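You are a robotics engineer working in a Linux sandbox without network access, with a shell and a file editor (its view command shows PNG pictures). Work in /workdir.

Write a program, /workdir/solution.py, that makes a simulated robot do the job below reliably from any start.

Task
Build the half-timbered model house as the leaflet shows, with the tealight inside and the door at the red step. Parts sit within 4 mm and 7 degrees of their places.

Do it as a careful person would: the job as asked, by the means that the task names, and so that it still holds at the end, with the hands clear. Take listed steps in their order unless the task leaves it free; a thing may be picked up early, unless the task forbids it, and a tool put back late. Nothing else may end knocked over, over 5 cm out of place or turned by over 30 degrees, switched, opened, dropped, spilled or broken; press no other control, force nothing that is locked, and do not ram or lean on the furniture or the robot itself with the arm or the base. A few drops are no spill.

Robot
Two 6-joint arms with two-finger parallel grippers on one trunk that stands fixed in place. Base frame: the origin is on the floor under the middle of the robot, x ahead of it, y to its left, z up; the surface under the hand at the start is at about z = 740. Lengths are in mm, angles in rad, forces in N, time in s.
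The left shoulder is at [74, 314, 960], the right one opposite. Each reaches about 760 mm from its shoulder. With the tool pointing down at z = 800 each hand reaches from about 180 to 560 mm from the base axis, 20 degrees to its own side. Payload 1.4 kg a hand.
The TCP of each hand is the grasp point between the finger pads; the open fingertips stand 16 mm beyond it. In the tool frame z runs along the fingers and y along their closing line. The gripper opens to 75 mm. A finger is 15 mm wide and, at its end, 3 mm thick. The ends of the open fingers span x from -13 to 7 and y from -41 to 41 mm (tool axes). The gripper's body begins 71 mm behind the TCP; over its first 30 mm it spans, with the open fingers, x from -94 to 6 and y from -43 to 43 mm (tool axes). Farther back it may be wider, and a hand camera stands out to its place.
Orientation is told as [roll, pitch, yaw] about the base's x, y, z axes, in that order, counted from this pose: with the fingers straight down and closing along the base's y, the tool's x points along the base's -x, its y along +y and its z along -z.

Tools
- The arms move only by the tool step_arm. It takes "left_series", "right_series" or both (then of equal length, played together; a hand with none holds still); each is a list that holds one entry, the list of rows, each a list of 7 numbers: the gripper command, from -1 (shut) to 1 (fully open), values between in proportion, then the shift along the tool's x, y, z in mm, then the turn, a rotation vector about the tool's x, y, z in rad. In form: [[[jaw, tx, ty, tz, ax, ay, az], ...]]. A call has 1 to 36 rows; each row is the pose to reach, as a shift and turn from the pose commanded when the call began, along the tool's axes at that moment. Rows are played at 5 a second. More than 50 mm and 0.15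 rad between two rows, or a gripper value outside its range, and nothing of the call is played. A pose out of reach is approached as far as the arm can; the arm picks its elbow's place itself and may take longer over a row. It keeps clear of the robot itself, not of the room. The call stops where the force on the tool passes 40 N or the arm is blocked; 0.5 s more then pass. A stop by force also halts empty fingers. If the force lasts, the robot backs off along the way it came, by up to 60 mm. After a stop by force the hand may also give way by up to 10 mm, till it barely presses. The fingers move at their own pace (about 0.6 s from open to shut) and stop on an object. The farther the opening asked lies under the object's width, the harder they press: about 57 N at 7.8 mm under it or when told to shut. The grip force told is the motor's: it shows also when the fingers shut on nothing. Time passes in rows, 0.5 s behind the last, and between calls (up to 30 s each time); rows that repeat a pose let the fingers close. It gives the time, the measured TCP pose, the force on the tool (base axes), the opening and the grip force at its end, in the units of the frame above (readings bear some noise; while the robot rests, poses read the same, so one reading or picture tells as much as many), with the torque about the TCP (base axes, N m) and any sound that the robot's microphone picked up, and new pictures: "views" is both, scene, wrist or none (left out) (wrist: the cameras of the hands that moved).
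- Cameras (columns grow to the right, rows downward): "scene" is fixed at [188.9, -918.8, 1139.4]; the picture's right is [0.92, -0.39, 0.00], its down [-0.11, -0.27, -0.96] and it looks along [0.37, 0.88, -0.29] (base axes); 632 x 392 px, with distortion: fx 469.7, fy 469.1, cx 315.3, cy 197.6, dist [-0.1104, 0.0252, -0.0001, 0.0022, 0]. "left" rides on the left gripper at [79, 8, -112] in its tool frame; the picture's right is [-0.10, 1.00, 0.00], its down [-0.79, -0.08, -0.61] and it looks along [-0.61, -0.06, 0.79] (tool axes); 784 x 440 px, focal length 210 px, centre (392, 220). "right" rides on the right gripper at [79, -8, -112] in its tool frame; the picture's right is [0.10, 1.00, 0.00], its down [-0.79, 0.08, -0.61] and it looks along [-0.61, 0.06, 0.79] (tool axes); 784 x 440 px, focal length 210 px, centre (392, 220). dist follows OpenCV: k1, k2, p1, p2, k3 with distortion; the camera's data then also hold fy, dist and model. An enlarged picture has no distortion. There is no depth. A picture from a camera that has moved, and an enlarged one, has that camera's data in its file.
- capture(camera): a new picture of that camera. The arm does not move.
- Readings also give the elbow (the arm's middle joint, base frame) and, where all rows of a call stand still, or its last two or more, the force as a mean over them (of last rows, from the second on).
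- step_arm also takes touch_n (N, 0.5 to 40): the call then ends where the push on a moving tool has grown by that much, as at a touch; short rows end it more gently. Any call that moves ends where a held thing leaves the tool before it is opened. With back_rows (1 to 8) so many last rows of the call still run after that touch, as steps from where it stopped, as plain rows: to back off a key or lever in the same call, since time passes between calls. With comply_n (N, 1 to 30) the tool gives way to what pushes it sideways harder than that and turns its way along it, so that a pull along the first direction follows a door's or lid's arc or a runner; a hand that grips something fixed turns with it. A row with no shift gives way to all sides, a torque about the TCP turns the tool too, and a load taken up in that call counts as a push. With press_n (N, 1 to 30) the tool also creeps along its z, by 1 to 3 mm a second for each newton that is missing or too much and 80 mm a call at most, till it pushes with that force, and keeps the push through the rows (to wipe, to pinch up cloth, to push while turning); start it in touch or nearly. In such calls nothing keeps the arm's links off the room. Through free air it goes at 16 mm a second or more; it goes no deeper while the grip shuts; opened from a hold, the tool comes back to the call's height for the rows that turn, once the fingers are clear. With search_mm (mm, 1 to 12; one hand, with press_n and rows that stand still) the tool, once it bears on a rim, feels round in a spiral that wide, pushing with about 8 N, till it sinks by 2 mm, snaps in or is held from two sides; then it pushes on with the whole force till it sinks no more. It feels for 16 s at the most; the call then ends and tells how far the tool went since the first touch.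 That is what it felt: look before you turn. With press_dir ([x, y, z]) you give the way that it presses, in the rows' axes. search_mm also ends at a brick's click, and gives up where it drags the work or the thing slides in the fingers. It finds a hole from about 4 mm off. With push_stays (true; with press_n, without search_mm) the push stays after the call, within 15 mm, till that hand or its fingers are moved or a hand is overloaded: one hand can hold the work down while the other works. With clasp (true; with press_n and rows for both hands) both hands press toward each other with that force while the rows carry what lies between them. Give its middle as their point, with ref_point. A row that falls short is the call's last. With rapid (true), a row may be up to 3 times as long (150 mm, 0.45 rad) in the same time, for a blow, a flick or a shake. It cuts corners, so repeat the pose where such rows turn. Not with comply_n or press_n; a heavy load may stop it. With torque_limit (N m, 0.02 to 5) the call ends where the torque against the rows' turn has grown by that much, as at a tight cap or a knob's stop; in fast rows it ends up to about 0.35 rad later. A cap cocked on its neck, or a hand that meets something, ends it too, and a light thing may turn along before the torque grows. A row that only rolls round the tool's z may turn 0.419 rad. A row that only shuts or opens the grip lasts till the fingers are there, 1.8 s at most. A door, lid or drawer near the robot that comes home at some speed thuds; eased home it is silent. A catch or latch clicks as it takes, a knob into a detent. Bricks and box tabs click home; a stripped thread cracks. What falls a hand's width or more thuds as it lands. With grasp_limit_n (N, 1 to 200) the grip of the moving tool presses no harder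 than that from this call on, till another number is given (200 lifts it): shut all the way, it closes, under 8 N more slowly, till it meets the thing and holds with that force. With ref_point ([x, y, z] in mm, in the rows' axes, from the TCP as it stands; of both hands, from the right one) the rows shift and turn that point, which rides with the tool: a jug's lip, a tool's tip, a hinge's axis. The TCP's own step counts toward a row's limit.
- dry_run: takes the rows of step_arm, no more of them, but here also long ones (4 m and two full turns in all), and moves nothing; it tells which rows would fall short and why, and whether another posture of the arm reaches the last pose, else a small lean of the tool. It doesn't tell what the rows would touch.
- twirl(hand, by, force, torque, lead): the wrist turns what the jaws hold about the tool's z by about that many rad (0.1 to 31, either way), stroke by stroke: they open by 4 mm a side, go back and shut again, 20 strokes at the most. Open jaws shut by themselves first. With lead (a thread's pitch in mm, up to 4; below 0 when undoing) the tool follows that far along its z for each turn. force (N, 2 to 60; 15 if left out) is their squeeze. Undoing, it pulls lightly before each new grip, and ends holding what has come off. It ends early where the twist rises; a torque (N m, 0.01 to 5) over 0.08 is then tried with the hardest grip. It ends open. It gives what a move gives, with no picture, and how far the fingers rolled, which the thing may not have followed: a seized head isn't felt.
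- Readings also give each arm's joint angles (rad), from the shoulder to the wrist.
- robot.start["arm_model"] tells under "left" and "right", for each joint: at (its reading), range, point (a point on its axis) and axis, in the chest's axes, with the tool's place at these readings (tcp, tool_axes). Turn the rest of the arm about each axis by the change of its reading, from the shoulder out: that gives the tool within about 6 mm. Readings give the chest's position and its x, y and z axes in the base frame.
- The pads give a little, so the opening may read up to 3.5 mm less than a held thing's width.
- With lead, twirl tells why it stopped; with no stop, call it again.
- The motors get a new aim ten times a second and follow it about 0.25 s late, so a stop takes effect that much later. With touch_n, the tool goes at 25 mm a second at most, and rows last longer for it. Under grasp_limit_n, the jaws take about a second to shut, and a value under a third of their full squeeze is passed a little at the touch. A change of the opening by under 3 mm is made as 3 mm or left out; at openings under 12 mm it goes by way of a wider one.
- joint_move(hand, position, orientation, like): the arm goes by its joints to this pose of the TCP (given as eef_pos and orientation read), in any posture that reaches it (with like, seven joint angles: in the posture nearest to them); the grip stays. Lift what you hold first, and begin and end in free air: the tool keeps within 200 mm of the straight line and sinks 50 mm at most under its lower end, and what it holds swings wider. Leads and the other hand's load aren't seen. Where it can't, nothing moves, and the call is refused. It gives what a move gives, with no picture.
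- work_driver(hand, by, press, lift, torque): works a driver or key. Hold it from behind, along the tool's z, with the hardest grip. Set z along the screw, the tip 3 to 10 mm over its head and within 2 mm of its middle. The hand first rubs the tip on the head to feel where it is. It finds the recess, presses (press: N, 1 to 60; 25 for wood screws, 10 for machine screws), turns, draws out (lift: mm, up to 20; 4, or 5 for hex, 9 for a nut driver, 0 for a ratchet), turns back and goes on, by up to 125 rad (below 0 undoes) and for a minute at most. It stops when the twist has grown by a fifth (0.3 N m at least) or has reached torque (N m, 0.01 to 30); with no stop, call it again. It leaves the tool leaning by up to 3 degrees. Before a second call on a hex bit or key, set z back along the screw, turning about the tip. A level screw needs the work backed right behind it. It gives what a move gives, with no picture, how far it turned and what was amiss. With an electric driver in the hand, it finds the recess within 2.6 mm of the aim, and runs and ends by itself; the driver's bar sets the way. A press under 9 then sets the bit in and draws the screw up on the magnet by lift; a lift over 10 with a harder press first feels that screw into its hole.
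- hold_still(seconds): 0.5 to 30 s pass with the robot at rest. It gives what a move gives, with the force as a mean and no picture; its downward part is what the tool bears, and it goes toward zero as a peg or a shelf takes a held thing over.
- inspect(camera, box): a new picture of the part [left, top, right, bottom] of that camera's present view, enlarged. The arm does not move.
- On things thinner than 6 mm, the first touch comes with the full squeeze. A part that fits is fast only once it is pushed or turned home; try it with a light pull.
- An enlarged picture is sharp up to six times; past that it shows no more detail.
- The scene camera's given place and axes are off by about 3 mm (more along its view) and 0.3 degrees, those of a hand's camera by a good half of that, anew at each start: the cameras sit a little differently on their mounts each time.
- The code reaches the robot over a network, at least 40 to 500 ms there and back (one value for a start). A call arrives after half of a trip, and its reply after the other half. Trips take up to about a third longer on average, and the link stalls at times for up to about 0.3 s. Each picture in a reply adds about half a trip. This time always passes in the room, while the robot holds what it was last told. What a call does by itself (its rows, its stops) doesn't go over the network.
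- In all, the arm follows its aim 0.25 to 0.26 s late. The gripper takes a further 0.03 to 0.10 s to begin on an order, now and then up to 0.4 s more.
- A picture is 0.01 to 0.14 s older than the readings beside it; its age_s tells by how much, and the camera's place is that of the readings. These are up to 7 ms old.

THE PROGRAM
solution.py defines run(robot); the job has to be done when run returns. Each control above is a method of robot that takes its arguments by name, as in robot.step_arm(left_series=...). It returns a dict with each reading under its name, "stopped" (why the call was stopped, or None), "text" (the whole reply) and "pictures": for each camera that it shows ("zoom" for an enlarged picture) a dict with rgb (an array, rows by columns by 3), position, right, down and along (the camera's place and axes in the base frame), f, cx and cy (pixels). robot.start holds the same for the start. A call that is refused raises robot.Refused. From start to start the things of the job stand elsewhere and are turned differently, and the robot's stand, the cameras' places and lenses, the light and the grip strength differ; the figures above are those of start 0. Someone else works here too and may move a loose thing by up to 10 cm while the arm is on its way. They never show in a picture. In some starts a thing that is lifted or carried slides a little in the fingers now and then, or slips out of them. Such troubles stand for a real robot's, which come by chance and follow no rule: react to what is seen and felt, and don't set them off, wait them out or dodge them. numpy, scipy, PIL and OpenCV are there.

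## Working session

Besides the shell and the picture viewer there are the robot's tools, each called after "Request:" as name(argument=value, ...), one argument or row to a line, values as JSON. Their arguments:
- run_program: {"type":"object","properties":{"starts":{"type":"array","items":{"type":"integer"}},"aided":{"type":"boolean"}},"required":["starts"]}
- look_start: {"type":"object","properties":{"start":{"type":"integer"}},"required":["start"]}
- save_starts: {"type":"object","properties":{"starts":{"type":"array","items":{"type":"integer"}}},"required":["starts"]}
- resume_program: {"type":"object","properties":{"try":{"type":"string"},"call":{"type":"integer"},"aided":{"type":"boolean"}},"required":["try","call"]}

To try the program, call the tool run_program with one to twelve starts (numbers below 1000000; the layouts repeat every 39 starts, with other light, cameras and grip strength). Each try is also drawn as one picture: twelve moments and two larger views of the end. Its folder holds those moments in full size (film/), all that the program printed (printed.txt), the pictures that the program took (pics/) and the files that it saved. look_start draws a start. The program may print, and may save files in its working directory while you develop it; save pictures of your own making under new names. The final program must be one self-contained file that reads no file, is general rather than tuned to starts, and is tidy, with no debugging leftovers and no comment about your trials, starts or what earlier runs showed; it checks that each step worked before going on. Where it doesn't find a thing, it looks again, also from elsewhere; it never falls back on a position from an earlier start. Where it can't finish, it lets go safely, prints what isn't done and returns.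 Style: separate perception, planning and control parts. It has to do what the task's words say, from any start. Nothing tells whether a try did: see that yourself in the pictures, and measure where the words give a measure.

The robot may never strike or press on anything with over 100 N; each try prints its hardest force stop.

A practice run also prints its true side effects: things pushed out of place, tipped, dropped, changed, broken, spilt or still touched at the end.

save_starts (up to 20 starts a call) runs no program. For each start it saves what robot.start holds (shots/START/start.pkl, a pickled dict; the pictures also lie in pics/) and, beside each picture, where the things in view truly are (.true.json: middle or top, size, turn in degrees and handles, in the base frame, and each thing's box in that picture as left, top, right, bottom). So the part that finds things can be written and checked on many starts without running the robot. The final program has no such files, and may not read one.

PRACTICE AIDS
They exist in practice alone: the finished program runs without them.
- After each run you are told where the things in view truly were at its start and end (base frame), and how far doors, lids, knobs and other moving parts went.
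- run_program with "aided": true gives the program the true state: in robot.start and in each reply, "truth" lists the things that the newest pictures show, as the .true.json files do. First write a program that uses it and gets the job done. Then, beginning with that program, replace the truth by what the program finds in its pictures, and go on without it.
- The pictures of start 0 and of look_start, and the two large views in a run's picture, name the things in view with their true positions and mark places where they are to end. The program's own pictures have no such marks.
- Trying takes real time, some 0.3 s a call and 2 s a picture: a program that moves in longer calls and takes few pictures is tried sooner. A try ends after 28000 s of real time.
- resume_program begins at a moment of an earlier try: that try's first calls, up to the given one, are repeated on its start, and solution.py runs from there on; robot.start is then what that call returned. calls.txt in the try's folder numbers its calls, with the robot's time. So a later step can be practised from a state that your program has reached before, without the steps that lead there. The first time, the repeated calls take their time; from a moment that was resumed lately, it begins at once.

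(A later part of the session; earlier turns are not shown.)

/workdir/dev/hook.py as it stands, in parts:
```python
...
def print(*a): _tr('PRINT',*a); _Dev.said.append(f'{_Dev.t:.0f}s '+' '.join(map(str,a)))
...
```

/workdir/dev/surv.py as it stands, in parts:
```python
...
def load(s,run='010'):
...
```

```bash
cd /workdir && cat src/70_skills.py src/80_job.py dev/hook.py dev/lenient.py
```

```text
# ======================================================================
# Control: taking a part, setting it into its place, and checking both
# ======================================================================

SURVEY_POSES = [(-3 * DEG, 270, 1015), (25 * DEG, 370, 1105)]  # lean, reach and height of the tools
LOOSE_KINDS = (PLINTH, PANEL_RACK, POST_RACK, FRAME, ROOF, ROOF, GABLE, GABLE, RIDGE, CHIMNEY, TEALIGHT)
UNSEEN = pose((0, 0, -5000))
IN_RACK = spread(0.4, 0.4, 0.2, 1 * DEG, 1 * DEG, 2 * DEG)
SEATED = spread(0.4, 0.4, 0.15, 0.3 * DEG, 0.3 * DEG, 1.5 * DEG)
GENTLE_GRIP, FULL_GRIP = 15, 200
PLINTH_DRAG = 9.0


def sliding(thing, shift, turn):
    """The doubt that comes of sliding over the table, in the thing's axes."""
    axes = adjoint(pose(rotation=thing.pose[:3, :3].T))
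    return axes @ spread(shift, shift, 0, 0, 0, turn) @ axes.T


def between_pads(thing, shift, turn, across=0.0, tilt=0.0):
    """The doubt that comes of sliding between the fingers, in the thing's axes."""
    axes = adjoint(inverse(thing.place) @ pose((0, 0, PAD)))
    return axes @ spread(shift, across, shift, tilt, turn, tilt) @ axes.T


def corners_of(thing):
    return apply(thing.pose, thing.kind.hull.corners)


def base_of(thing):
    """The thing that stands on the table, with this one on it."""
    return thing if thing.support is None else base_of(thing.support)


def misplacement(thing, goal):
    """How far the middle of a thing lies from that of its goal, and how far it is turned."""
    middle = pose(thing.kind.shape.middle)
    distance, angle = min((gap(thing.pose @ middle, each.pose @ middle) for each in goal.variants(thing.kind)),
                          key=lambda each: each[1])
    if thing.kind is TEALIGHT:
        angle = np.arccos(min(1.0, thing.pose[:3, 2] @ goal.pose[:3, 2]))
    return distance, angle


class Builder:
    def __init__(self, robot):
        self.world = world = World()
        self.sight = Sight(world)
        self.arms = {hand: Arm(robot, world, hand) for hand in map(world.add_hand, ("left", "right"))}
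        self.cameras = {hand: Camera(robot, world, hand) for hand in world.hands}
        self.planner = self.plinth = self.working = None
        for kind in LOOSE_KINDS:
            thing = world.add_thing(kind, None, UNSEEN, ON_TABLE)
            for racked, place in RACKED.get(kind, ()):
                world.add_thing(racked, thing, place, IN_RACK)
        self.plinth = world.things[0]

    # ---- looking ----

    def survey(self):
        """Finds the kit on the table."""
        views = []
        for lean, reach, height in SURVEY_POSES:
            for hand, arm in self.arms.items():
                tool = pose(arm_base(hand.side) * [1, 1, 0] + (reach, 0, height), rot_y(-lean) @ FINGERS_DOWN)
                arm.travel([hand.joints, joints_for(tool, hand.side)])
                views.append(self.cameras[hand].wide_view())
        for thing in self.world.things:
            if thing.support is None:
                self.sight.find(views, thing)
        self.planner = Planner(self.world, Ground(self.sight, views))
        self.planner.waiting = {hand: hand.joints for hand in self.world.hands}

    def other(self, hand):
        return self.world.hands[1 - self.world.hands.index(hand)]

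    def locate(self, hand, thing):
        """Measures a thing that the hand is about to work on; searches around it where it has gone."""
        base = base_of(thing)
        points = corners_of(thing) if base is thing else np.vstack([corners_of(thing), corners_of(base)])
        view = self.cameras[hand].view_of(points, 20)
        before = thing.pose
        if not self.sight.follow(view, base, sliding(base, 10, 7 * DEG)):
            self.search(base, [self.cameras[hand].wide_view()])
            raise Trouble(f"the {base.kind.name} wasn't in its place")
        if base is not thing and not self.sight.refine(view, thing):
            raise Trouble(f"the {thing.kind.name} isn't in its place")
        if gap(before, thing.pose)[0] > 12 or gap(before, thing.pose)[1] > 10 * DEG:
            raise Trouble(f"the {base.kind.name} has been moved")

    def search(self, thing, views):
        """Looks for a thing near where it was, and then from elsewhere."""
        was = thing.pose[:3, 3]
        if self.sight.find(views, thing, lambda spots: np.linalg.norm(spots - was[:2], axis=1) < 150):
            return True
        return False

    def sight_work(self, hand, thing, goal, close):
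        """Measures a held part against the place where it goes, with both cameras."""
        foot = thing.kind.hull.corners[thing.kind.hull.corners[:, 2] < 20]
        points = np.vstack([apply(thing.pose, foot if close else thing.kind.hull.corners),
                            apply(goal.pose @ pose((0, 0, goal.depth)), foot)])
        if goal.support is not None and not close:
            points = np.vstack([points, corners_of(goal.support)])
        found = []
        for each in (hand, self.other(hand)):
            if each is not hand and goal.support is not self.plinth:
                break
            view = self.cameras[each].view_of(points if each is hand else np.vstack([points, corners_of(self.plinth)]),
                                              35 if close and each is hand else 10)
            if goal.support is not None:
                if self.sight.follow(view, goal.support, sliding(goal.support, 8, 5 * DEG)) is False and each is hand:
                    raise Trouble(f"the {goal.support.kind.name} isn't in its place")
            found.append(self.sight.follow(view, thing, between_pads(thing, 4, 8 * DEG)))
        if not any(found):
            raise Trouble(f"the {thing.kind.name} doesn't show in the hand")

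    # ---- moving ----

    def held(self, hand):
        return next(iter(self.world.riders(hand)), None)

    def go_to(self, hand, joints, opening=None):
        movers = hand_bodies(hand.opening) + ([] if opening is None else hand_bodies(opening)[:2])
        movers += [(thing.kind.hull, thing.place) for thing in self.world.riders(hand)]
        room = self.planner.room(hand, other_joints=self.other(hand).joints)
        corners, _ = room.route(hand.joints, joints, cover_of(movers))
        self.arms[hand].travel(corners, opening)

    def make_way(self, hand):
        """Sends the other hand to wait and watch."""
        other = self.other(hand)
        if np.abs(other.joints - self.planner.waiting[other]).max() > 0.1:
            self.go_to(other, self.planner.waiting[other], FULL_OPENING)
        self.working = hand

    def choose_waiting(self, house):
        for hand in self.world.hands:
            joints = waiting_joints(self.planner.room(hand), house)
            self.planner.waiting[hand] = self.planner.waiting[hand] if joints is None else joints

    def reach_for(self, hand, thing, station, approach):
        """Brings the open fingers around a thing."""
        arm = self.arms[hand]
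        self.make_way(hand)
        self.go_to(hand, joints_for(shifted(thing.pose @ station, approach.corners[-1]), hand.side), approach.opening)
        self.locate(hand, thing)
        above = shifted(thing.pose @ station, approach.corners[-1])
        arm.glide(above, shifted(thing.pose @ station, unit(approach.corners[-1]) * 6))
        self.locate(hand, thing)
        arm.settle(thing.pose @ station, within=2.0, tries=2)

    def slide(self, plan):
        """Draws the plinth toward its site, and looks where it has got to."""
        hand, arm, plinth = plan.hand, self.arms[plan.hand], self.plinth
        self.reach_for(hand, plinth, plan.station, plan.approach)
        arm.press([shifted(plinth.pose @ plan.station, -UP)] * 4, [-2 * UP] * 4)
        arm.set_jaw(0, grasp_limit_n=FULL_GRIP)
        if abs(hand.opening - RING_WIDTH) < 5:
            self.world.hand_over(plinth, hand)
            arm.haul(plan.path @ inverse(plinth.place), PLINTH_DRAG, 90, 3.0)
            arm.relax()
            place = flat_pose(*plinth.pose[:2, 3], TABLE_Z, yaw_of(plinth.pose))
            self.world.reset(plinth, None, place, sliding(plinth, 4, 4 * DEG) + spread(0, 0, 0.3, 0.1 * DEG, 0.1 * DEG, 0))
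        arm.relax()
        arm.set_jaw(plan.approach.opening)
        arm.glide(shifted(hand.pose, 45 * UP))
        view = self.cameras[hand].wide_view()
        if not self.sight.follow(view, plinth, sliding(plinth, 6, 10 * DEG)):
            self.search(plinth, [view])

    def take(self, thing, taking):
        """Grips a part and lifts it into free air."""
        hand, arm = taking.hand, self.arms[taking.hand]
        self.reach_for(hand, thing, taking.station, taking.approach)
        arm.set_jaw(0, grasp_limit_n=GENTLE_GRIP if thing.kind is TEALIGHT else FULL_GRIP)
        if not taking.width - 5.5 < hand.opening < taking.width + 3:
            arm.set_jaw(taking.approach.opening)
            arm.glide(shifted(hand.pose, taking.approach.corners[-1]))
            self.world.loosen(base_of(thing), sliding(base_of(thing), 4, 4 * DEG))
            raise Trouble(f"the fingers missed the {thing.kind.name}")
        if thing.support is not None:
            self.world.loosen(thing.support, sliding(thing.support, 1.0, 0.5 * DEG))
        self.world.hand_over(thing, hand)
        self.centre_in_hand(thing, taking)
        arm.glide(*(shifted(hand.pose, corner) for corner in taking.lift.corners))
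        self.check_grip(hand, taking.width)

    def centre_in_hand(self, thing, taking):
        """The closing fingers have centred the part and set it square between them."""
        slack = gap(taking.grip, taking.station)[1] > 1e-3
        if slack:
            thing.place = inverse(taking.grip) @ taking.station @ thing.place
        self.world.loosen(thing, between_pads(thing, 2.5 if slack else 0.7, (4 if slack else 1) * DEG, 5, 5 * DEG))
        information = np.linalg.inv(between_pads(thing, 300, 3, 0.3, 0.5 * DEG))
        self.world.absorb(thing, taking.hand, inverse(taking.grip), information)

    def check_grip(self, hand, width):
        if hand.opening < width - 5.5 or hand.opening < 1.0:
            raise Trouble("the part has left the fingers")

    def set_down(self, thing, setting, width):
        """Carries a held part to its goal and lets it go there."""
        hand, goal, arm = setting.hand, setting.goal, self.arms[setting.hand]
        self.go_to(hand, joints_for(shifted(goal.pose @ inverse(thing.place), setting.entry.corners[-1]), hand.side))
        self.check_grip(hand, width)
        self.sight_work(hand, thing, goal, False)
        if not self.insert(hand, thing, goal, setting.entry):
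            raise Trouble(f"the {thing.kind.name} doesn't go into its place")
        arm.relax()
        arm.set_jaw(setting.retreat.opening)
        self.world.hand_over(thing, goal.support)
        arm.glide(shifted(hand.pose, setting.retreat.corners[-1]))
        self.confirm(hand, thing, goal)

    def insert(self, hand, thing, goal, entry):
        """Lowers a held part into its seat, dabbing until it finds the way in; tells whether it is home."""
        arm, foot = self.arms[hand], (0, 0, thing.kind.hull.low[2])
        aside = np.zeros(3)  # what is added to x, y and yaw

        def tool_at(height):
            return goal.pose @ flat_pose(*aside[:2], height, aside[2]) @ inverse(thing.place)

        def offset():
            return inverse(goal.pose) @ thing.pose

        def press(heights, forces):
            arm.press([tool_at(height) for height in heights], np.outer(forces, -goal.pose[:3, 2]), apply(thing.place, foot))
            self.world.loosen(thing, between_pads(thing, 0.2, 0.3 * DEG))
            if goal.support is not None:
                self.world.loosen(goal.support, sliding(goal.support, 0.2, 0.1 * DEG))

        if goal.depth > 50:
            arm.settle(shifted(tool_at(0), entry.corners[-1]), apply(thing.place, foot), 1.5)
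        arm.settle(tool_at(goal.depth + 2 * ENTRY_GAP), apply(thing.place, foot), tries=1)
        if goal.support is None:
            press(np.linspace(4, -1, 6), np.linspace(0, 1.5, 6))
            return True
        rng = np.random.default_rng(0)
        entered = max(goal.depth - 3.8, 2.0)
        for attempt in range(14):
            self.sight_work(hand, thing, goal, True)
            if attempt:
                miss = np.r_[offset()[:2, 3], yaw_of(offset())]
                aside[:] = 0.8 * aside - 0.4 * miss.clip(-2, 2) + rng.normal(size=3) * (1, 1, 0.01) * min(0.1 * attempt, 0.8)
            press(goal.depth + np.array([3.5, 3.5, 3.5, 2.5, 1.5, 0.5, -0.5, -1.5, -2, -2, -2, -2]), [0] * 8 + [0.7, 1.4, 2, 2.5])
            while offset()[2, 3] <= entered:
                before = offset()[2, 3]
                aside[:] = 0
                press(np.linspace(before, max(before - 22, 0), 8), [2.0 if before > 22 else 4.0] * 8)
                if offset()[2, 3] < 2 and before < 22:
                    return True
                if offset()[2, 3] > before - 1:
                    break
        return False

    def confirm(self, hand, thing, goal):
        """Looks whether a part that was let go stands at its goal."""
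        self.world.loosen(thing, spread([1.0] * 3, [1.5 * DEG] * 3))
        if goal.support is None:
            place = flat_pose(*thing.pose[:2, 3], goal.pose[2, 3], yaw_of(thing.pose))
            self.world.reset(thing, None, place, sliding(thing, 2, 2 * DEG) + spread(0, 0, 0.3, 0.1 * DEG, 0.1 * DEG, 0))
            return
        found = []
        for each in (hand, self.other(hand)) if goal.final else (hand,):
            view = self.cameras[each].view_of(np.vstack([corners_of(thing), corners_of(goal.support)]))
            self.sight.follow(view, goal.support, sliding(goal.support, 8, 5 * DEG))
            found.append(self.sight.follow(view, thing, spread([3] * 3, [5 * DEG] * 3)))
        distance, angle = misplacement(thing, goal)
        if not any(found) or distance > 2.8 or angle > 6 * DEG:
            raise Trouble(f"the {thing.kind.name} stands {distance:.1f} mm and {angle / DEG:.0f} degrees off")
        self.world.absorb(thing, goal.support, goal.place, np.linalg.inv(SEATED))
        thing.built = goal.final
# ======================================================================
# The job
# ======================================================================


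def build_parts(builder, kind, places):
    """Builds in all parts of one kind; gives the number that are left."""
    goals = [Goal(builder.plinth, place, kind.depth, True) for place in places]
    for _ in range(2 * len(goals) + 3):
        if not goals:
            break
        things = [thing for thing in builder.world.things if thing.kind is kind and not thing.built]
        thing, goal, transfer = builder.planner.next_transfer(things, goals)
        if transfer is None:
            break
        try:
            builder.take(thing, transfer.taking)
            builder.set_down(thing, transfer.setting, transfer.taking.width)
        except Trouble as trouble:
            print(trouble)
            if builder.held(transfer.taking.hand):
                break
        if thing.built:
            goals.remove(goal)
    return len(goals)


def run(robot):
    cv2.setNumThreads(1)
    builder = Builder(robot)
    builder.survey()
    for _ in range(4):
        plan = plan_slide(builder.planner, builder.plinth, LEAFLET)
        builder.choose_waiting(builder.plinth.pose if plan is None else plan.path[-1])
        if plan is None:
            break
        try:
            builder.slide(plan)
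        except Trouble as trouble:
            print(trouble)
    for step in LEAFLET:
        for kind in dict.fromkeys(kind for kind, _ in step):
            if build_parts(builder, kind, [place for each, place in step if each is kind]):
                print(f"Not done: the {kind.name}, and all that follows it.")
                return
# ---------------- development only: logging ----------------
import pickle as _pickle, time as _time, traceback as _tb, os as _os, builtins as _bi
class _P(_pickle.Pickler):
    def persistent_id(s,o): return o.name if isinstance(o,Kind) else '#'+o.__name__ if isinstance(o,type) and o.__module__==Kind.__module__ else None
class _Dev: t=0.0; n=0; pics=0; calls=[]; builder=None; out=None; snap=True; truth=None; said=[]
def _tr(*a):
    _Dev.out.write(f'{_Dev.t:6.1f} c{_Dev.n:<4d}'+' '.join(str(x) for x in a)+'\n'); _Dev.out.flush()
def print(*a): _tr('PRINT',*a); _Dev.said.append(f'{_Dev.t:.0f}s '+' '.join(map(str,a)))
def _v(x,d=1): return '['+' '.join(f'{a:.{d}f}' for a in x)+']'
def _tw(T): t=pose_twist(T); return _v(t[:3])+_v(t[3:]/DEG)
def _f(p): return '(%.0f,%.0f,%.0f y%.0f)'%(*p[:3,3],yaw_of(p)/DEG)
class _Proxy:
    def __init__(s,r): s._r=r; s.start=r.start; s.Refused=r.Refused
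    def __getattr__(s,name):
        def call(**k):
            try: r=getattr(s._r,name)(**k)
            except s.Refused as e: _tr('REFUSED',name,e); raise
            _Dev.n+=1; _Dev.t=r.get('time_s',_Dev.t)
            if r.get('truth'): _Dev.truth=r['truth']
            if r.get('stopped'): _tr('STOPPED',r['stopped'])
            snd=[l for l in r.get('text','').split('\n') if 'sound' in l.lower() or 'heard' in l.lower()]
            if snd: _tr('SOUND',snd)
            if name=='inspect': _Dev.last=r['pictures']['zoom']
            _Dev.calls.append(dict(n=_Dev.n,name=name,args=k,reply={a:b for a,b in r.items() if a!='pictures'}))
            return r
        return call
def _wrap(cls,name,before=None,after=None):
    f=getattr(cls,name)
    def g(*a,**k):
        if before: before(*a,**k)
        r=f(*a,**k)
        if after: after(r,*a,**k)
        return r
    setattr(cls,name,g)
def _snap(v,c,box):
    _Dev.pics+=1
    if _Dev.snap:
        _os.makedirs('snap',exist_ok=True); d=dict(_Dev.last); d['rgb']=cv2.imencode('.png',d['rgb'],[cv2.IMWRITE_PNG_COMPRESSION,1])[1]
        with open(f'snap/{_Dev.n:04d}.pkl','wb') as f: _P(f).dump((c.world,c.hand.name,d,_Dev.truth))
    _tr('  view',c.hand.name,f'zoom {v.picture.f/210:.1f}')
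_wrap(Camera,'view',after=_snap)
_wrap(Arm,'play',after=lambda r,a,*x,**k:_Dev.calls[-1].update(side=a.hand.name,command=joints_for(a.command,a.hand.side),read=a.hand.read_joints,true=a.hand.joints,sag=a.sag))
def _fit(fit,s,v,t,cov=None):
    if s.world.hands[0].tint is not None and _Dev.builder.planner is not None:
        _tr(f'    fit {t.kind.name} q{fit.quality:.2f} n{fit.count}',_tw(inverse(t.pose)@v.hand.camera.pose@fit.place),'' if cov is None else 'wide')
_wrap(Sight,'fit',after=_fit)
_wrap(Arm,'settle',after=lambda r,a,tool,point=(0,0,0),*x,**k:_tr('  settle miss',_v(apply(a.hand.pose,point)-apply(tool,point)),_v(rot_log(a.hand.pose[:3,:3]@tool[:3,:3].T)/DEG),'sag',_v(a.sag)))
def _pressed(r,a,tools,force,*x,**k):
    t=_Dev.builder.held(a.hand); rep=_Dev.calls[-1]['reply']
    _tr('  press',len(tools),_tw(inverse(_Dev.goal.pose)@t.pose) if t else '','F',rep[a.hand.name+'_force'],'w',a.hand.opening); _Dev.calls[-1]['press']=force
_wrap(Arm,'press',after=_pressed)
_wrap(Arm,'set_jaw',after=lambda r,a,o,**k:_tr('  jaw',f'{o:.0f} ->',a.hand.opening,'grip',_Dev.calls[-1]['reply'].get(a.hand.name+'_grasp_force')))
_wrap(Arm,'glide',after=lambda r,a,*t,**k:_tr('  glide miss',_v(a.hand.pose[:3,3]-t[-1][:3,3]),'w',a.hand.opening))
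_wrap(Arm,'travel',after=lambda r,a,c,*x,**k:_tr('  travel',a.hand.name,len(c),_v(a.hand.pose[:3,3],0),'w',a.hand.opening))
_wrap(Room,'route',after=lambda r,*a:r[1]>0 and _tr('  ROUTE DIP',r[1]))
_wrap(Builder,'__init__',after=lambda r,b,robot:setattr(_Dev,'builder',b))
def _surveyed(r,b):
    _tr('SURVEY',*[t.kind.name[:6]+_f(t.pose) for t in b.world.things if t.support is None])
    g=b.planner.ground; o,g.outlooks=g.outlooks,None
    with open('world.pkl','wb') as f: _P(f).dump((b.world,g))
    g.outlooks=o
_wrap(Builder,'survey',after=_surveyed)
_wrap(Builder,'slide',before=lambda b,p:_tr('SLIDE',p.hand.name,_f(p.path[0]),_f(p.path[-1])),after=lambda r,b,p:_tr('SLID',_f(b.plinth.pose)))
_wrap(Builder,'take',before=lambda b,t,k:_tr('TAKE',t.kind.name,k.hand.name,_f(t.pose),f'cost {k.cost:.1f} lean {np.arccos(-(t.pose@k.station)[2,2])/DEG:.0f} slack {gap(k.grip,k.station)[1]/DEG:.0f}','grip',_v(apply(k.grip,(0,0,PAD))),f'cpu {_time.process_time():.0f}'))
def _set(b,t,s,*a): _Dev.goal=s.goal; _tr('SET',t.kind.name,_f(s.goal.pose),f'cost {s.cost:.1f}','' if s.goal.final else 'REST')
_wrap(Builder,'set_down',before=_set)
_wrap(Builder,'sight_work',after=lambda r,b,h,t,g,*a:_tr('  work',_tw(inverse(g.pose)@t.pose),'sd',_v(np.sqrt(np.diag(b.world.doubt(t,g.support)))*[1,1,1,57,57,57],2)))
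_wrap(Builder,'confirm',after=lambda r,b,h,t,g:_tr('DONE',t.kind.name,_tw(inverse(g.pose)@t.pose)))
_run=run
def run(robot):
    _Dev.out=open('trace.txt','w')
    try: _run(_Proxy(robot))
    except Exception: _tr(_tb.format_exc()); _Dev.said.append(_tb.format_exc()[-400:])
    finally:
        _pickle.dump(_Dev.calls,open('calls.pkl','wb'))
        b=_Dev.builder; _tr('END'); _bi.print(f'built {sum(t.built for t in b.world.things)} t {_Dev.t:.0f} pics {_Dev.pics} cpu {_time.process_time():.0f}',' | '.join(_Dev.said)[-600:])
_confirm=Builder.confirm
def _c(b,hand,thing,goal):
    try: _confirm(b,hand,thing,goal)
    except Trouble as t:
        _tr('CONFIRM FAILED',t,_tw(inverse(goal.pose)@thing.pose)); _Dev.said.append(f'{_Dev.t:.0f}s '+str(t)[4:])
        if misplacement(thing,goal)[0]>9: raise
        b.world.reset(thing,goal.support,goal.place,SEATED); thing.built=goal.final
Builder.confirm=_c
```

```bash
cd /workdir && ls runs | tr '\n' ' ' | cut -c1-1500; echo; ls runs/015_start22 runs/015_start22/film | tr '\n' ' '; ls dev; cat dev/mock.py | head -120
```

```text
002_start1 004_start0 005_start0 006_start0 007_start0 008_start0 009_start0 009_start1 009_start2 010_start0 010_start1 010_start10 010_start11 010_start2 010_start3 010_start4 010_start5 010_start6 010_start7 010_start8 010_start9 011_start0 011_start5 012_start12 012_start13 012_start14 012_start15 012_start16 012_start17 012_start18 012_start19 013_start12 013_start13 013_start14 013_start15 014_start14 014_start15 015_start16 015_start17 015_start18 015_start19 015_start20 015_start21 015_start22 015_start23 015_start24 015_start25 

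runs/015_start22: calls.pkl calls.txt film film.png pics printed.txt snap solution.py trace.txt world.pkl  runs/015_start22/film: 00_0s.png 01_38s.png 02_63s.png 03_105s.png 04_157s.png 05_223s.png 06_275s.png 07_384s.png 08_536s.png 09_701s.png 10_780s.png 11_899s.png ba.py
base0.py
base1.py
calls.py
ed.py
exp_far.py
first.py
geometry_old.py
hook.py
kin0.py
lenient.py
lib.py
mock.py
models.py
multi.py
new.py
plan.py
snap.py
stat.py
surv.py
vision_old.py
"""kinematic stand-in for the robot: python3 dev/mock.py LAYOUT [event=callno ...]"""
import os; os.environ['OPENBLAS_NUM_THREADS']='1'
exec(open('/workdir/dev/plan.py').read().split("def lean")[0])
class Mock:
    class Refused(Exception): pass
    def __init__(s,n,events={}):
        W,G=world(n); s.rng=np.random.default_rng(n); s.t=0; s.events=events; s.grabs=0
        s.things=W.things; s.plinth=W.things[0]
        for t in s.things:
            if t.support is None: t.place=flat_pose(*t.pose[:2,3],TABLE_Z+t.kind.stand,yaw_of(t.pose))
        s.h={h.name:h for h in W.hands}; s.mount={}; s.cmd={}; s.held={}
        for h in W.hands:
            h.errors[-6:]=0; s.mount[h.name]=h.camera.place@twist_pose(s.rng.normal(size=6)*[1,1,1,.002,.002,.002]); h.read_joints=np.array([-.5,.1,1.6,1.4,1.57,-.5]); h.update(); s.cmd[h.name]=forward(h.read_joints,h.side); h.opening=75.
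        s.start=s.reply(); s.start['pictures']={n:s.render(n,[0,0,784,440]) for n in s.h}
    def reply(s,stopped=None):
        r=dict(stopped=stopped,text='',time_s=s.t)
        for n,h in s.h.items():
            T=forward(h.read_joints,h.side); r[n+'_eef_pos']=T[:3,3].tolist(); r[n+'_orientation']=Rotation.from_matrix(T[:3,:3]@FINGERS_DOWN).as_euler('xyz').tolist(); r[n+'_width']=round(h.opening,1); r[n+'_force']=[0,0,0]
        return r
    def render(s,n,box):
        h=s.h[n]; z=784/(box[2]-box[0]); f=210*z; c=(np.array([392,220])-box[:2])*z; cam=h.camera.pose; back=inverse(cam); K=2
        im=np.full((440*K,784*K,3),140,np.uint8); D=np.zeros((440*K,784*K),np.float32)
        bodies=[(t.kind.shape,t.pose) for t in s.things]+[(sh,o.pose@p) for o in s.h.values() for sh,p in hand_bodies(o.opening) if sh is not CAMERA_MOUNT or o is not h]+[(TOP,np.eye(4))]
        for sh,p in bodies:
            T=back@p
            for so in sh.solids:
                P=apply(T,so.corners)
                for face,pl in zip(so.faces,so.planes):
                    nrm=T[:3,:3]@pl[:3]; d=nrm@P[face[0]]
                    if d>=0: continue
                    Q=P[face]
                    if Q[:,2].max()<5: continue
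                    if Q[:,2].min()<5:
                        R=[]
                        for a,b in zip(Q,np.roll(Q,-1,0)):
                            if a[2]>=5: R.append(a)
                            if (a[2]>=5)!=(b[2]>=5): R.append(a+(b-a)*(5-a[2])/(b[2]-a[2]))
                        Q=np.array(R)
                    u=(f*Q[:,:2]/Q[:,2:]+c)*K-.5; lo=np.maximum(np.floor(u.min(0)),0).astype(int); hi=np.minimum(np.ceil(u.max(0))+1,(784*K,440*K)).astype(int)
                    if (hi<=lo).any(): continue
                    X=np.arange(lo[0],hi[0],dtype=np.float32)[None]; Y=np.arange(lo[1],hi[1],dtype=np.float32)[:,None]
                    e=np.roll(u,-1,0)-u; sg=np.sign((u[:,0]*e[:,1]-u[:,1]*e[:,0]).sum()); m=True
                    for a,b in zip(u.astype(np.float32),(e*sg).astype(np.float32)): m=m&(b[0]*(Y-a[1])>=b[1]*(X-a[0]))
                    w=np.float32(nrm/d); inv=(w[0]*((X+.5)/K-np.float32(c[0]))/f+w[2])+w[1]*((Y+.5)/K-np.float32(c[1]))/f
                    Dv=D[lo[1]:hi[1],lo[0]:hi[0]]; m&=inv>Dv; Dv[m]=inv[m]
                    im[lo[1]:hi[1],lo[0]:hi[0]][m]=np.array(list(COLOURS.values())[so.colour])*(.78+.25*(p[:3,:3]@pl[:3])@[.4,.25,.88])
        told=forward(h.read_joints,h.side)@s.mount[n]
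        return dict(rgb=cv2.resize(im,(784,440),interpolation=cv2.INTER_AREA),f=f,cx=c[0],cy=c[1],position=told[:3,3],right=told[:3,0],down=told[:3,1],along=told[:3,2])
    def inspect(s,camera,box): s.t+=.4; return dict(pictures=dict(zoom=s.render(camera,np.array(box,float))),text='',stopped=None)
    def joint_move(s,hand,position,orientation):
        s.cmd[hand]=pose(position,Rotation.from_euler('xyz',orientation).as_matrix()@FINGERS_DOWN); s.t+=1; return s.reply()
    def seats(s,t):
        out=[(s.plinth,pl@tu) for st in LEAFLET for k,pl in st if k is t.kind for tu in k.turns]
        return out+[(r,pl@pose(rotation=rot_z(a*np.pi/2))) for r in s.things for k,pl in RACKED.get(r.kind,()) if k.depth==t.kind.depth for a in range(4)]
    def let_go(s,n,rest=None):
        t=s.held.pop(n); T=t.pose
        for sup,pl in s.seats(t) if rest is None else ():
            d,a=gap(T,sup.pose@pl)
            if d<9 and a<20*DEG: t.support,t.place=sup,pl; return
        t.support,t.place=None,flat_pose(*T[:2,3],0,yaw_of(T))@(pose((0,0,TABLE_Z+t.kind.stand)) if rest is None else rest)
    def step_arm(s,**k):
        n='left' if 'left_series' in k else 'right'; h=s.h[n]; rows=np.array(k[n+'_series'][0]); assert len(rows)<=36; last=c0=s.cmd[n]
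        for r in rows:
            T=c0@twist_pose(r[1:]); d,a=gap(last,T); assert d<=50 and a<=.15 and abs(r[0])<=1,(d,a,r); last=T
        s.cmd[n]=T; h.read_joints=joints_for(T,h.side)+s.rng.normal(size=6)*.0007; h.update(); s.t+=.8+.2*len(rows); want=(rows[-1,0]+1)*37.5
        if n in s.held:
            t=s.held[n]; s.moves+=1
            if want>h.opening: s.let_go(n); h.opening=want
            else:
                ev=s.events.get(f'g{s.grabs}m{s.moves}')
                if ev=='slide': t.place=pose((0,0,PAD))@twist_pose(np.array([2,0,3,0,.12,0]))@pose((0,0,-PAD))@t.place
                if ev=='drop':
                    R=[r for r in rests_of(t.kind)] if 'rests_of' in globals() else [None]
                    s.let_go(n,R[s.rng.integers(len(R))]); t.place=shifted(t.place,(0,-170*np.sign(t.place[1,3]-50) if np.hypot(*(t.pose-s.plinth.pose)[:2,3])<170 else 0,0)); h.opening=0; return s.reply('the held thing left the tool')
                low=max([-(inverse(sup.pose@pl)@t.pose)[2,3] for sup,pl in s.seats(t) if gap(t.pose,sup.pose@pl)[0]<40 and gap(t.pose,sup.pose@pl)[1]<.4]+[TABLE_Z+t.kind.stand-t.pose[2,3] if t.kind.stand!=10 else 0])
                if low>0:
                    nr=t.pose[:3,2]; Jn=tool_jacobian(h.joints,h.side).T@np.r_[nr,np.cross(t.pose[:3,3]-h.pose[:3,3],nr)]; h.read_joints=h.read_joints+Jn/STIFFNESS*low/(Jn@(Jn/STIFFNESS)); h.update()
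        elif want<1 and h.opening>1:
            h.opening=0; best=None
            for t in s.things:
                T=inverse(h.pose)@t.pose
                if np.linalg.norm(T[:3,3])>130: continue
                for pt,ang,w,_ in t.kind.holds or ([((0,0,BOARD_Z+9),None,RING_WIDTH,0)] if t is s.plinth else []):
                    d=apply(T,pt)-(0,0,PAD); ax=np.array([0,1.,0]) if ang is None else T[:3,:3]@(ang if np.ndim(ang) else [np.cos(ang),np.sin(ang),0])
                    c=np.linalg.norm(d)+8*(1-abs(ax[1]))
                    if c<12 and (best is None or c<best[0]): best=c,t,T,d,ax*np.sign(ax[1]),w
            if best:
                c,t,T,d,ax,w=best; cr=np.cross(ax,[0,1,0]); t.support=h; t.place=shifted(turned_about(T,d+(0,0,PAD),rot_exp(unit(cr)*np.arcsin(np.linalg.norm(cr)))),(0,-d[1],0)); s.held[n]=t; h.opening=w-1.5; s.grabs+=1; s.moves=0
                ev=s.events.get(f'g{s.grabs}')
                if ev: o=s.things[int(ev)]; o.place=shifted(turned_about(o.place,o.place[:3,3],rot_z(.3)),(-30,45,0))
        else: h.opening=want
        return s.reply()
TOP=Shape([block(150,990,-620,730,700,740,TABLE)])
if __name__=='__main__':
    exec(open('/workdir/dev/hook.py').read()); _Dev.snap='snap' in sys.argv
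    n=int(sys.argv[1]); os.makedirs(f'/workdir/mock/{n}',exist_ok=True); os.chdir(f'/workdir/mock/{n}')
    m=Mock(n,dict(a.split('=') for a in sys.argv[2:] if '=' in a)); run(m)
    _bi.print('truly on plinth:',sum(t.support is m.plinth for t in m.things))
```

View /workdir/start0/pics/000_scene.png

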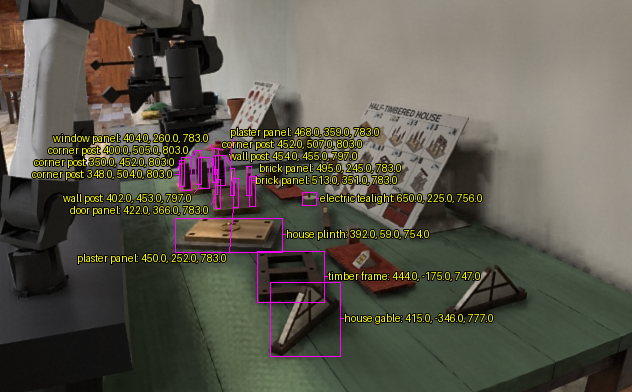

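```bash
cd /workdir && cat dev/plan.py && cat > /tmp/j.py <<'E'
import pickle,sys,glob,numpy as np
for d in sorted(glob.glob(sys.argv[1])):
    try: C=pickle.load(open(d+'/calls.pkl','rb'))
    except Exception as e: continue
    seen={}; t=0; out=[]
    for c in C:
        t=c['reply'].get('time_s',t)
        for x in c['reply'].get('truth') or []:
            k=x['name'] if 'name' in x else None
            p=np.array(x.get('middle',x.get('top'))); L=seen.setdefault(k,[])
            if p[2]>770 or 'post' in k or 'panel' in k and 'rack' not in k: continue
            if not any(np.linalg.norm(p-q)<12 for q in L):
                L.append(p); 
                if t>25: out.append(f'{t:.0f}s {k} {p.round().astype(int).tolist()}')
    print(d[-7:],out[:9])
E
python3 /tmp/j.py 'runs/015*' | cut -c1-420; grep -h -B3 -A1 STOPPED runs/015_start{16,17,20}/trace.txt | cut -c1-200 | head -30
```

```text
exec(open('/workdir/dev/surv.py').read().split("if __name__")[0])
KINDS={k.name:k for k in globals().values() if isinstance(k,Kind)}
class P(pickle.Pickler):
    def persistent_id(s,o): return o.name if isinstance(o,Kind) else None
class U(pickle.Unpickler):
    def persistent_load(s,n): return globals()[n[1:]] if n[0]=='#' else KINDS[n]
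def world(s):
    f=f'/workdir/cache/w{s}.pkl'
    if not os.path.exists(f):
        W,V=load(s); S,out=survey(W,V); G=Ground(S,V); G.outlooks=None; P(open(f,'wb')).dump((W,G))
    return U(open(f,'rb')).load()
def lean(T): return np.arccos(-T[2,2])/DEG
def dry(s,verbose=True):
    W,G=world(s); PL=Planner(W,G); plinth=W.things[0]; t0=time.time()
    for h in W.hands: PL.waiting[h]=np.array([-.8,0,1.4,1.4,1.57,0])
    sl=None if os.environ.get("NOSLIDE") else plan_slide(PL,plinth,LEAFLET); p0=plinth.pose
    if sl: plinth.place=sl.path[-1]
    f=lambda p:'(%d,%d,%d)'%(p[0,3],p[1,3],yaw_of(p)/DEG)
    txt=f'{s}: {f(p0)}->{f(plinth.pose)} {time.time()-t0:.1f}s |'; 
    for h in W.hands:
        q=waiting_joints(PL.room(h),plinth.pose); PL.waiting[h]=q; W.take_readings(h,q,75)
        if verbose: print(q,h.pose[:3,3],h.camera.pose[:3,3])
    bad=0
    for step in LEAFLET:
        for kind in dict.fromkeys(k for k,_ in step):
            goals=[Goal(plinth,pl,kind.depth,True) for k,pl in step if k is kind]
            for tries in range(3*len(goals)):
                things=[t for t in W.things if t.kind is kind and not t.built]
                if not things or not goals: break
                t1=time.time(); thing,goal,tr=PL.next_transfer(things,goals)
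                if tr is None:
                    txt+=f' **{kind.name} {[f(t.pose) for t in things]}**'; bad+=1
                    for t,g in zip(things,goals): t.support,t.place,t.built=plinth,g.place,True
                    break
                tk,st=tr.taking,tr.setting; h=tk.hand
                a=joints_for(shifted(thing.pose@tk.station,tk.approach.corners[-1]),h.side)
                r1,d1=PL.room(h).route(h.joints,a,cover_of(hand_bodies(tk.approach.opening)))
                b=joints_for(shifted(thing.pose@tk.station,tk.lift.corners[-1]),h.side); c=joints_for(shifted(st.goal.pose@tk.grip,st.entry.corners[-1]),h.side)
                r2,d2=PL.room(h,[thing]).route(b,c,cover_of(hand_bodies(tk.width)+[(kind.hull,inverse(tk.grip))]))
                slack=gap(tk.grip,tk.station)[1]/DEG
                if verbose: print(f'{kind.name:14s}{h.name:6s}{f(thing.pose):18s}-> {f(st.goal.pose):18s} cost {tk.cost:.1f}+{st.cost:.1f} lean {lean(thing.pose@tk.station):.0f}/{lean(st.goal.pose@tk.grip):.0f} slack {slack:.0f} routes {len(r1)},{len(r2)} dip {d1:.0f},{d2:.0f} {time.time()-t1:.1f}s', '' if st.goal.final else 'REST')
                txt+=f" {kind.name[:2]}{'' if st.goal.final else '>'}{h.name[0].upper()}{tr.cost:.0f}"+(f'~{slack:.0f}' if slack>1 else '')+(f'!{max(d1,d2):.0f}' if max(d1,d2)>3 else '')
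                thing.support,thing.place=st.goal.support,st.goal.place
                W.take_readings(h,joints_for(shifted(st.goal.pose@tk.grip,st.retreat.corners[-1]),h.side),75)
                if st.goal.final: thing.built=True; goals.remove(goal)
    print(txt,f'{time.time()-t0:.0f}s',flush=True)
if __name__=='__main__':
    for s in sys.argv[1:]: dry(int(s),len(sys.argv)==2)
  30.9 c16    settle miss [-0.4 -1.0 0.1] [-0.4 0.0 -0.1] sag [0.1 0.2 -0.0]
  32.6 c17    press 4  F [-2.3, -1.2, 2.1] w 70.0
  34.0 c18    jaw 0 -> 45.6 grip 57.0
  44.1 c20  STOPPED stopped in row 4 (right hand): the held thing left the tool; the commanded pose is now the measured one
  44.1 c20  PRINT the right arm stopped: stopped in row 4 (right hand): the held thing left the tool; the commanded pose is now the measured one
--
  28.4 c16    settle miss [-0.1 0.9 1.7] [0.2 -0.0 0.1] sag [0.0 -0.2 -0.3]
  30.1 c17    press 4  F [3.2, 2.2, 2.6] w 70.0
  31.4 c18    jaw 0 -> 44.2 grip 52.3
  39.4 c19  STOPPED stopped in row 34 (right hand): the held thing left the tool; the commanded pose is now the measured one
  39.4 c19  PRINT the right arm stopped: stopped in row 34 (right hand): the held thing left the tool; the commanded pose is now the measured one
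--
  30.5 c17    settle miss [0.6 0.1 2.6] [0.0 -0.3 -0.2] sag [-0.3 0.0 -0.9]
  32.2 c18    press 4  F [1.9, -0.1, 2.9] w 70.0
  33.6 c19    jaw 0 -> 45.5 grip 57.0
  36.3 c20  STOPPED stopped in row 10 (right hand): the held thing left the tool; the commanded pose is now the measured one
  36.3 c20  PRINT the right arm stopped: stopped in row 10 (right hand): the held thing left the tool; the commanded pose is now the measured oneTraceback (most recent call last):
  File "/tmp/j.py", line 11, in <module>
    if p[2]>770 or 'post' in k or 'panel' in k and 'rack' not in k: continue
       ~^^^
IndexError: too many indices for array: array is 0-dimensional, but 1 were indexed
```

```bash
cd /workdir && python3 -c "
import pickle
C=pickle.load(open('runs/015_start22/calls.pkl','rb'))
T=[c['reply']['truth'] for c in C if c['reply'].get('truth')]
print(len(T)); print(T[0][:2]); print([x['name'] for x in T[3]])
" | cut -c1-900; cat runs/015_start22/printed.txt | head -20 | cut -c1-300
```

```text
473
[{'name': 'house plinth', 'centre': [369.0, -99.0, 754.0], 'size': [210.0, 150.0, 28.0], 'yaw': -35.0, 'tilt': 0, 'foot_top_z': [740.0, 768.0]}, {'name': 'electric tealight', 'centre': [703.0, 69.0, 756.0], 'size': [38.0, 38.0, 33.0], 'yaw': -132.0, 'tilt': 0, 'foot_top_z': [740.0, 773.0]}]
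['house plinth', 'electric tealight', 'corner post', 'corner post', 'corner post', 'corner post', 'wall post', 'wall post', 'door panel', 'window panel', 'plaster panel', 'plaster panel', 'brick panel', 'brick panel', 'timber frame', 'house gable']
built 17 t 898 pics 179 cpu 113 53s the tealight has been moved | 126s corner post stands 8.7 mm and 3 degrees off | 761s ridge beam stands 3.0 mm and 1 degrees off | 898s the roof half doesn't go into its place | 898s Not done: the roof half, and all that follows it.
```

View /workdir/runs/015_start22/film.png

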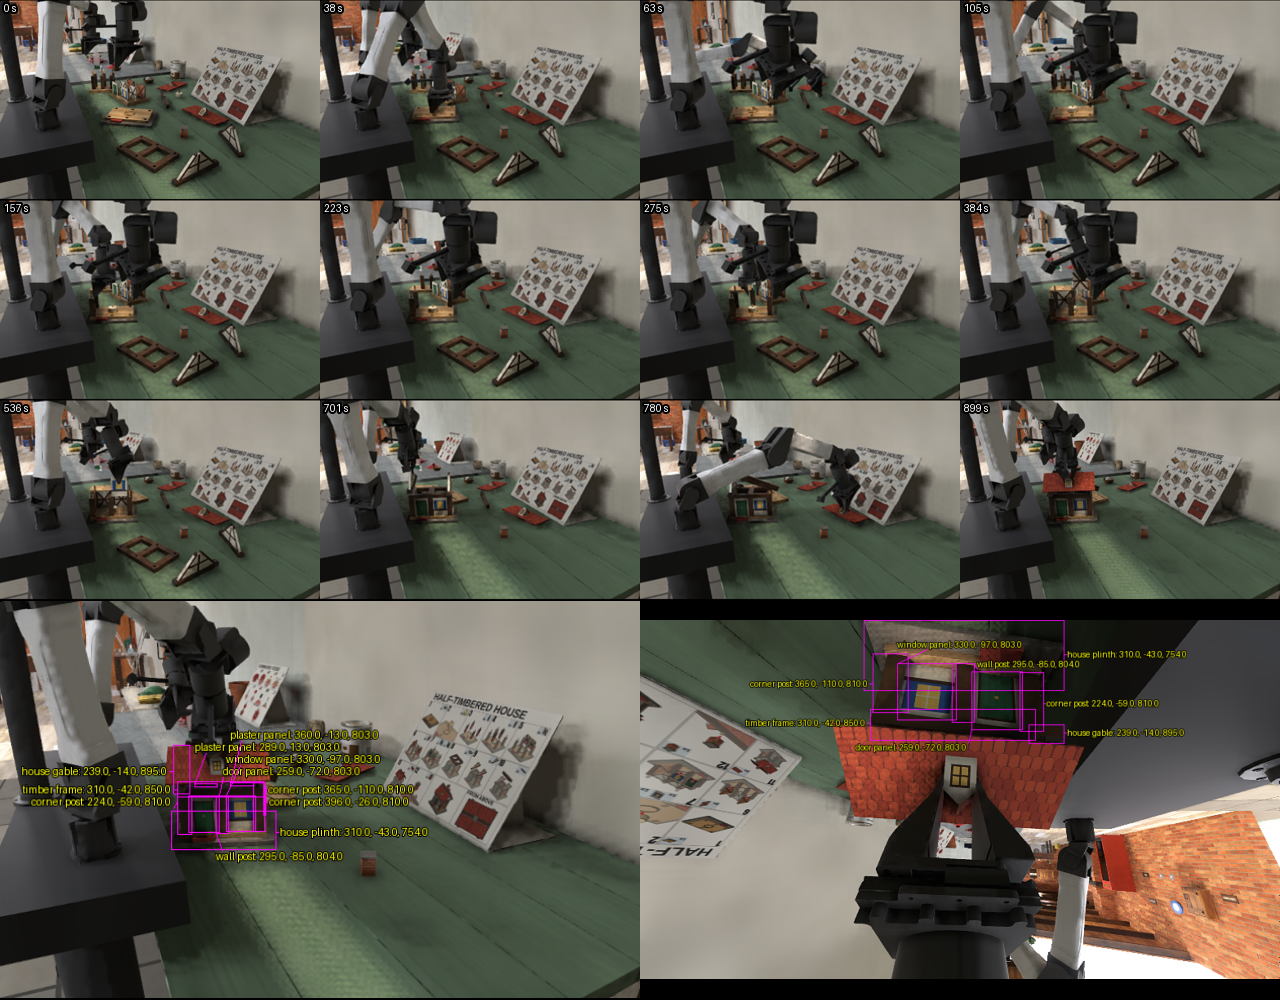

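```bash
cd /workdir && sed -i "s/x.get('middle',x.get('top'))/x['centre']/" /tmp/j.py && python3 /tmp/j.py 'runs/01[35]*' | cut -c1-330; awk '$1>685 && $1<725' runs/015_start22/trace.txt | cut -c1-150 | grep -v 'view\|wide'
```

```text
start12 ['79s house plinth [338, 15, 754]']
start13 []
start14 []
start15 ['73s house plinth [454, 14, 754]']
start16 ['42s house plinth [331, -24, 754]']
start17 ['39s house plinth [381, 21, 754]']
start18 ['35s house plinth [448, 97, 754]', '45s electric tealight [605, 433, 756]', '61s electric tealight [601, 433, 770]']
start19 ['38s house plinth [318, -19, 754]', '64s house plinth [332, -33, 754]']
start20 ['36s house plinth [488, -67, 754]']
start21 ['40s electric tealight [659, 160, 769]']
start22 ['38s house plinth [317, -47, 754]', '619s timber frame [332, -377, 761]']
start23 ['34s house plinth [433, -11, 754]']
start24 ['38s house plinth [383, 145, 754]', '44s house plinth [446, 128, 754]']
start25 ['39s house plinth [362, 39, 754]', '41s house plinth [338, 51, 754]', '64s house plinth [338, 73, 754]']
 686.7 c364   glide miss [0.8 -0.5 3.3] w 74.8
 686.7 c365     fit gable q0.79 n759 [-0.5 -2.6 0.6][0.0 0.1 0.2] 
 692.3 c367   settle miss [0.9 0.4 2.2] [-0.2 0.1 0.1] sag [0.5 0.2 0.5]
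 693.9 c368   jaw 0 -> 7.3 grip 56.7
 695.7 c369   glide miss [-2.5 1.1 -6.6] w 7.3
 695.7 c369 SET gable (235,-19,857 y161) cost 0.2 
 700.7 c370   travel right 3 [234 -25 940] w 7.3
 700.7 c371     fit plinth q0.62 n280 [-0.1 -0.8 -1.7][-0.3 0.1 -0.2] 
 700.7 c371     fit gable q0.61 n612 [-0.2 1.0 -0.6][-8.9 -0.1 0.0] 
 700.7 c372     fit plinth q0.66 n322 [-0.2 -0.1 -0.0][-0.1 -0.0 -0.1] 
 700.7 c372     fit gable q0.80 n484 [-0.0 0.1 0.6][-0.9 -0.0 0.4] 
 700.7 c372   work [-0.2 3.0 26.6][-9.2 -0.1 0.5] sd [0.16 0.24 0.15 0.13 0.12 0.11]
 706.2 c373   settle miss [-1.2 -2.0 -2.5] [-0.5 0.3 0.0] sag [0.8 0.6 1.0]
 706.2 c374     fit plinth q0.51 n209 [0.3 0.1 0.1][-0.0 0.1 -0.4] 
 706.2 c374     fit gable q0.58 n617 [-0.1 -0.1 -0.0][0.0 -0.0 -0.1] 
 706.2 c375     fit plinth q0.67 n305 [-0.2 -0.1 0.1][-0.1 0.0 -0.1] 
 706.2 c375     fit gable q0.79 n505 [0.2 0.1 0.1][0.0 0.2 0.0] 
 706.2 c375   work [0.7 2.2 15.0][0.6 -0.1 0.3] sd [0.14 0.19 0.14 0.10 0.09 0.09]
 712.1 c376   press 12 [1.3 3.0 4.1][0.8 -0.3 0.1] F [0.0, -0.8, -0.4] w 7.3
 714.7 c377   press 8 [0.9 0.8 -0.0][0.1 -0.1 0.1] F [0.4, -1.7, 3.4] w 7.3
 717.0 c379   jaw 26 -> 26.3 grip 0.1
 719.0 c380   glide miss [0.5 0.8 1.4] w 26.3
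 719.0 c381     fit plinth q0.29 n318 [-0.1 -0.2 -1.7][-0.2 0.8 -0.1] 
 719.0 c381     fit gable q0.71 n635 [-1.1 0.2 -1.2][1.3 -0.1 2.0] 
 719.0 c382     fit plinth q0.45 n341 [-0.6 1.2 0.4][0.8 0.3 0.0] 
 719.0 c382     fit gable q0.79 n678 [-0.2 0.2 0.6][-1.2 0.3 0.0] 
 719.0 c382 DONE gable [-0.1 0.3 0.1][0.3 -0.1 2.1]
 719.0 c382 TAKE ridge beam right (582,14,746 y73) cost 0.8 lean 40 slack 0 grip [0.0 0.0 12.0] cpu 80
 724.9 c383   travel right 3 [581 10 815] w 38.1
 724.9 c384     fit ridge beam q0.90 n314 [3.6 -2.4 -0.7][-0.2 0.0 0.2] 
```

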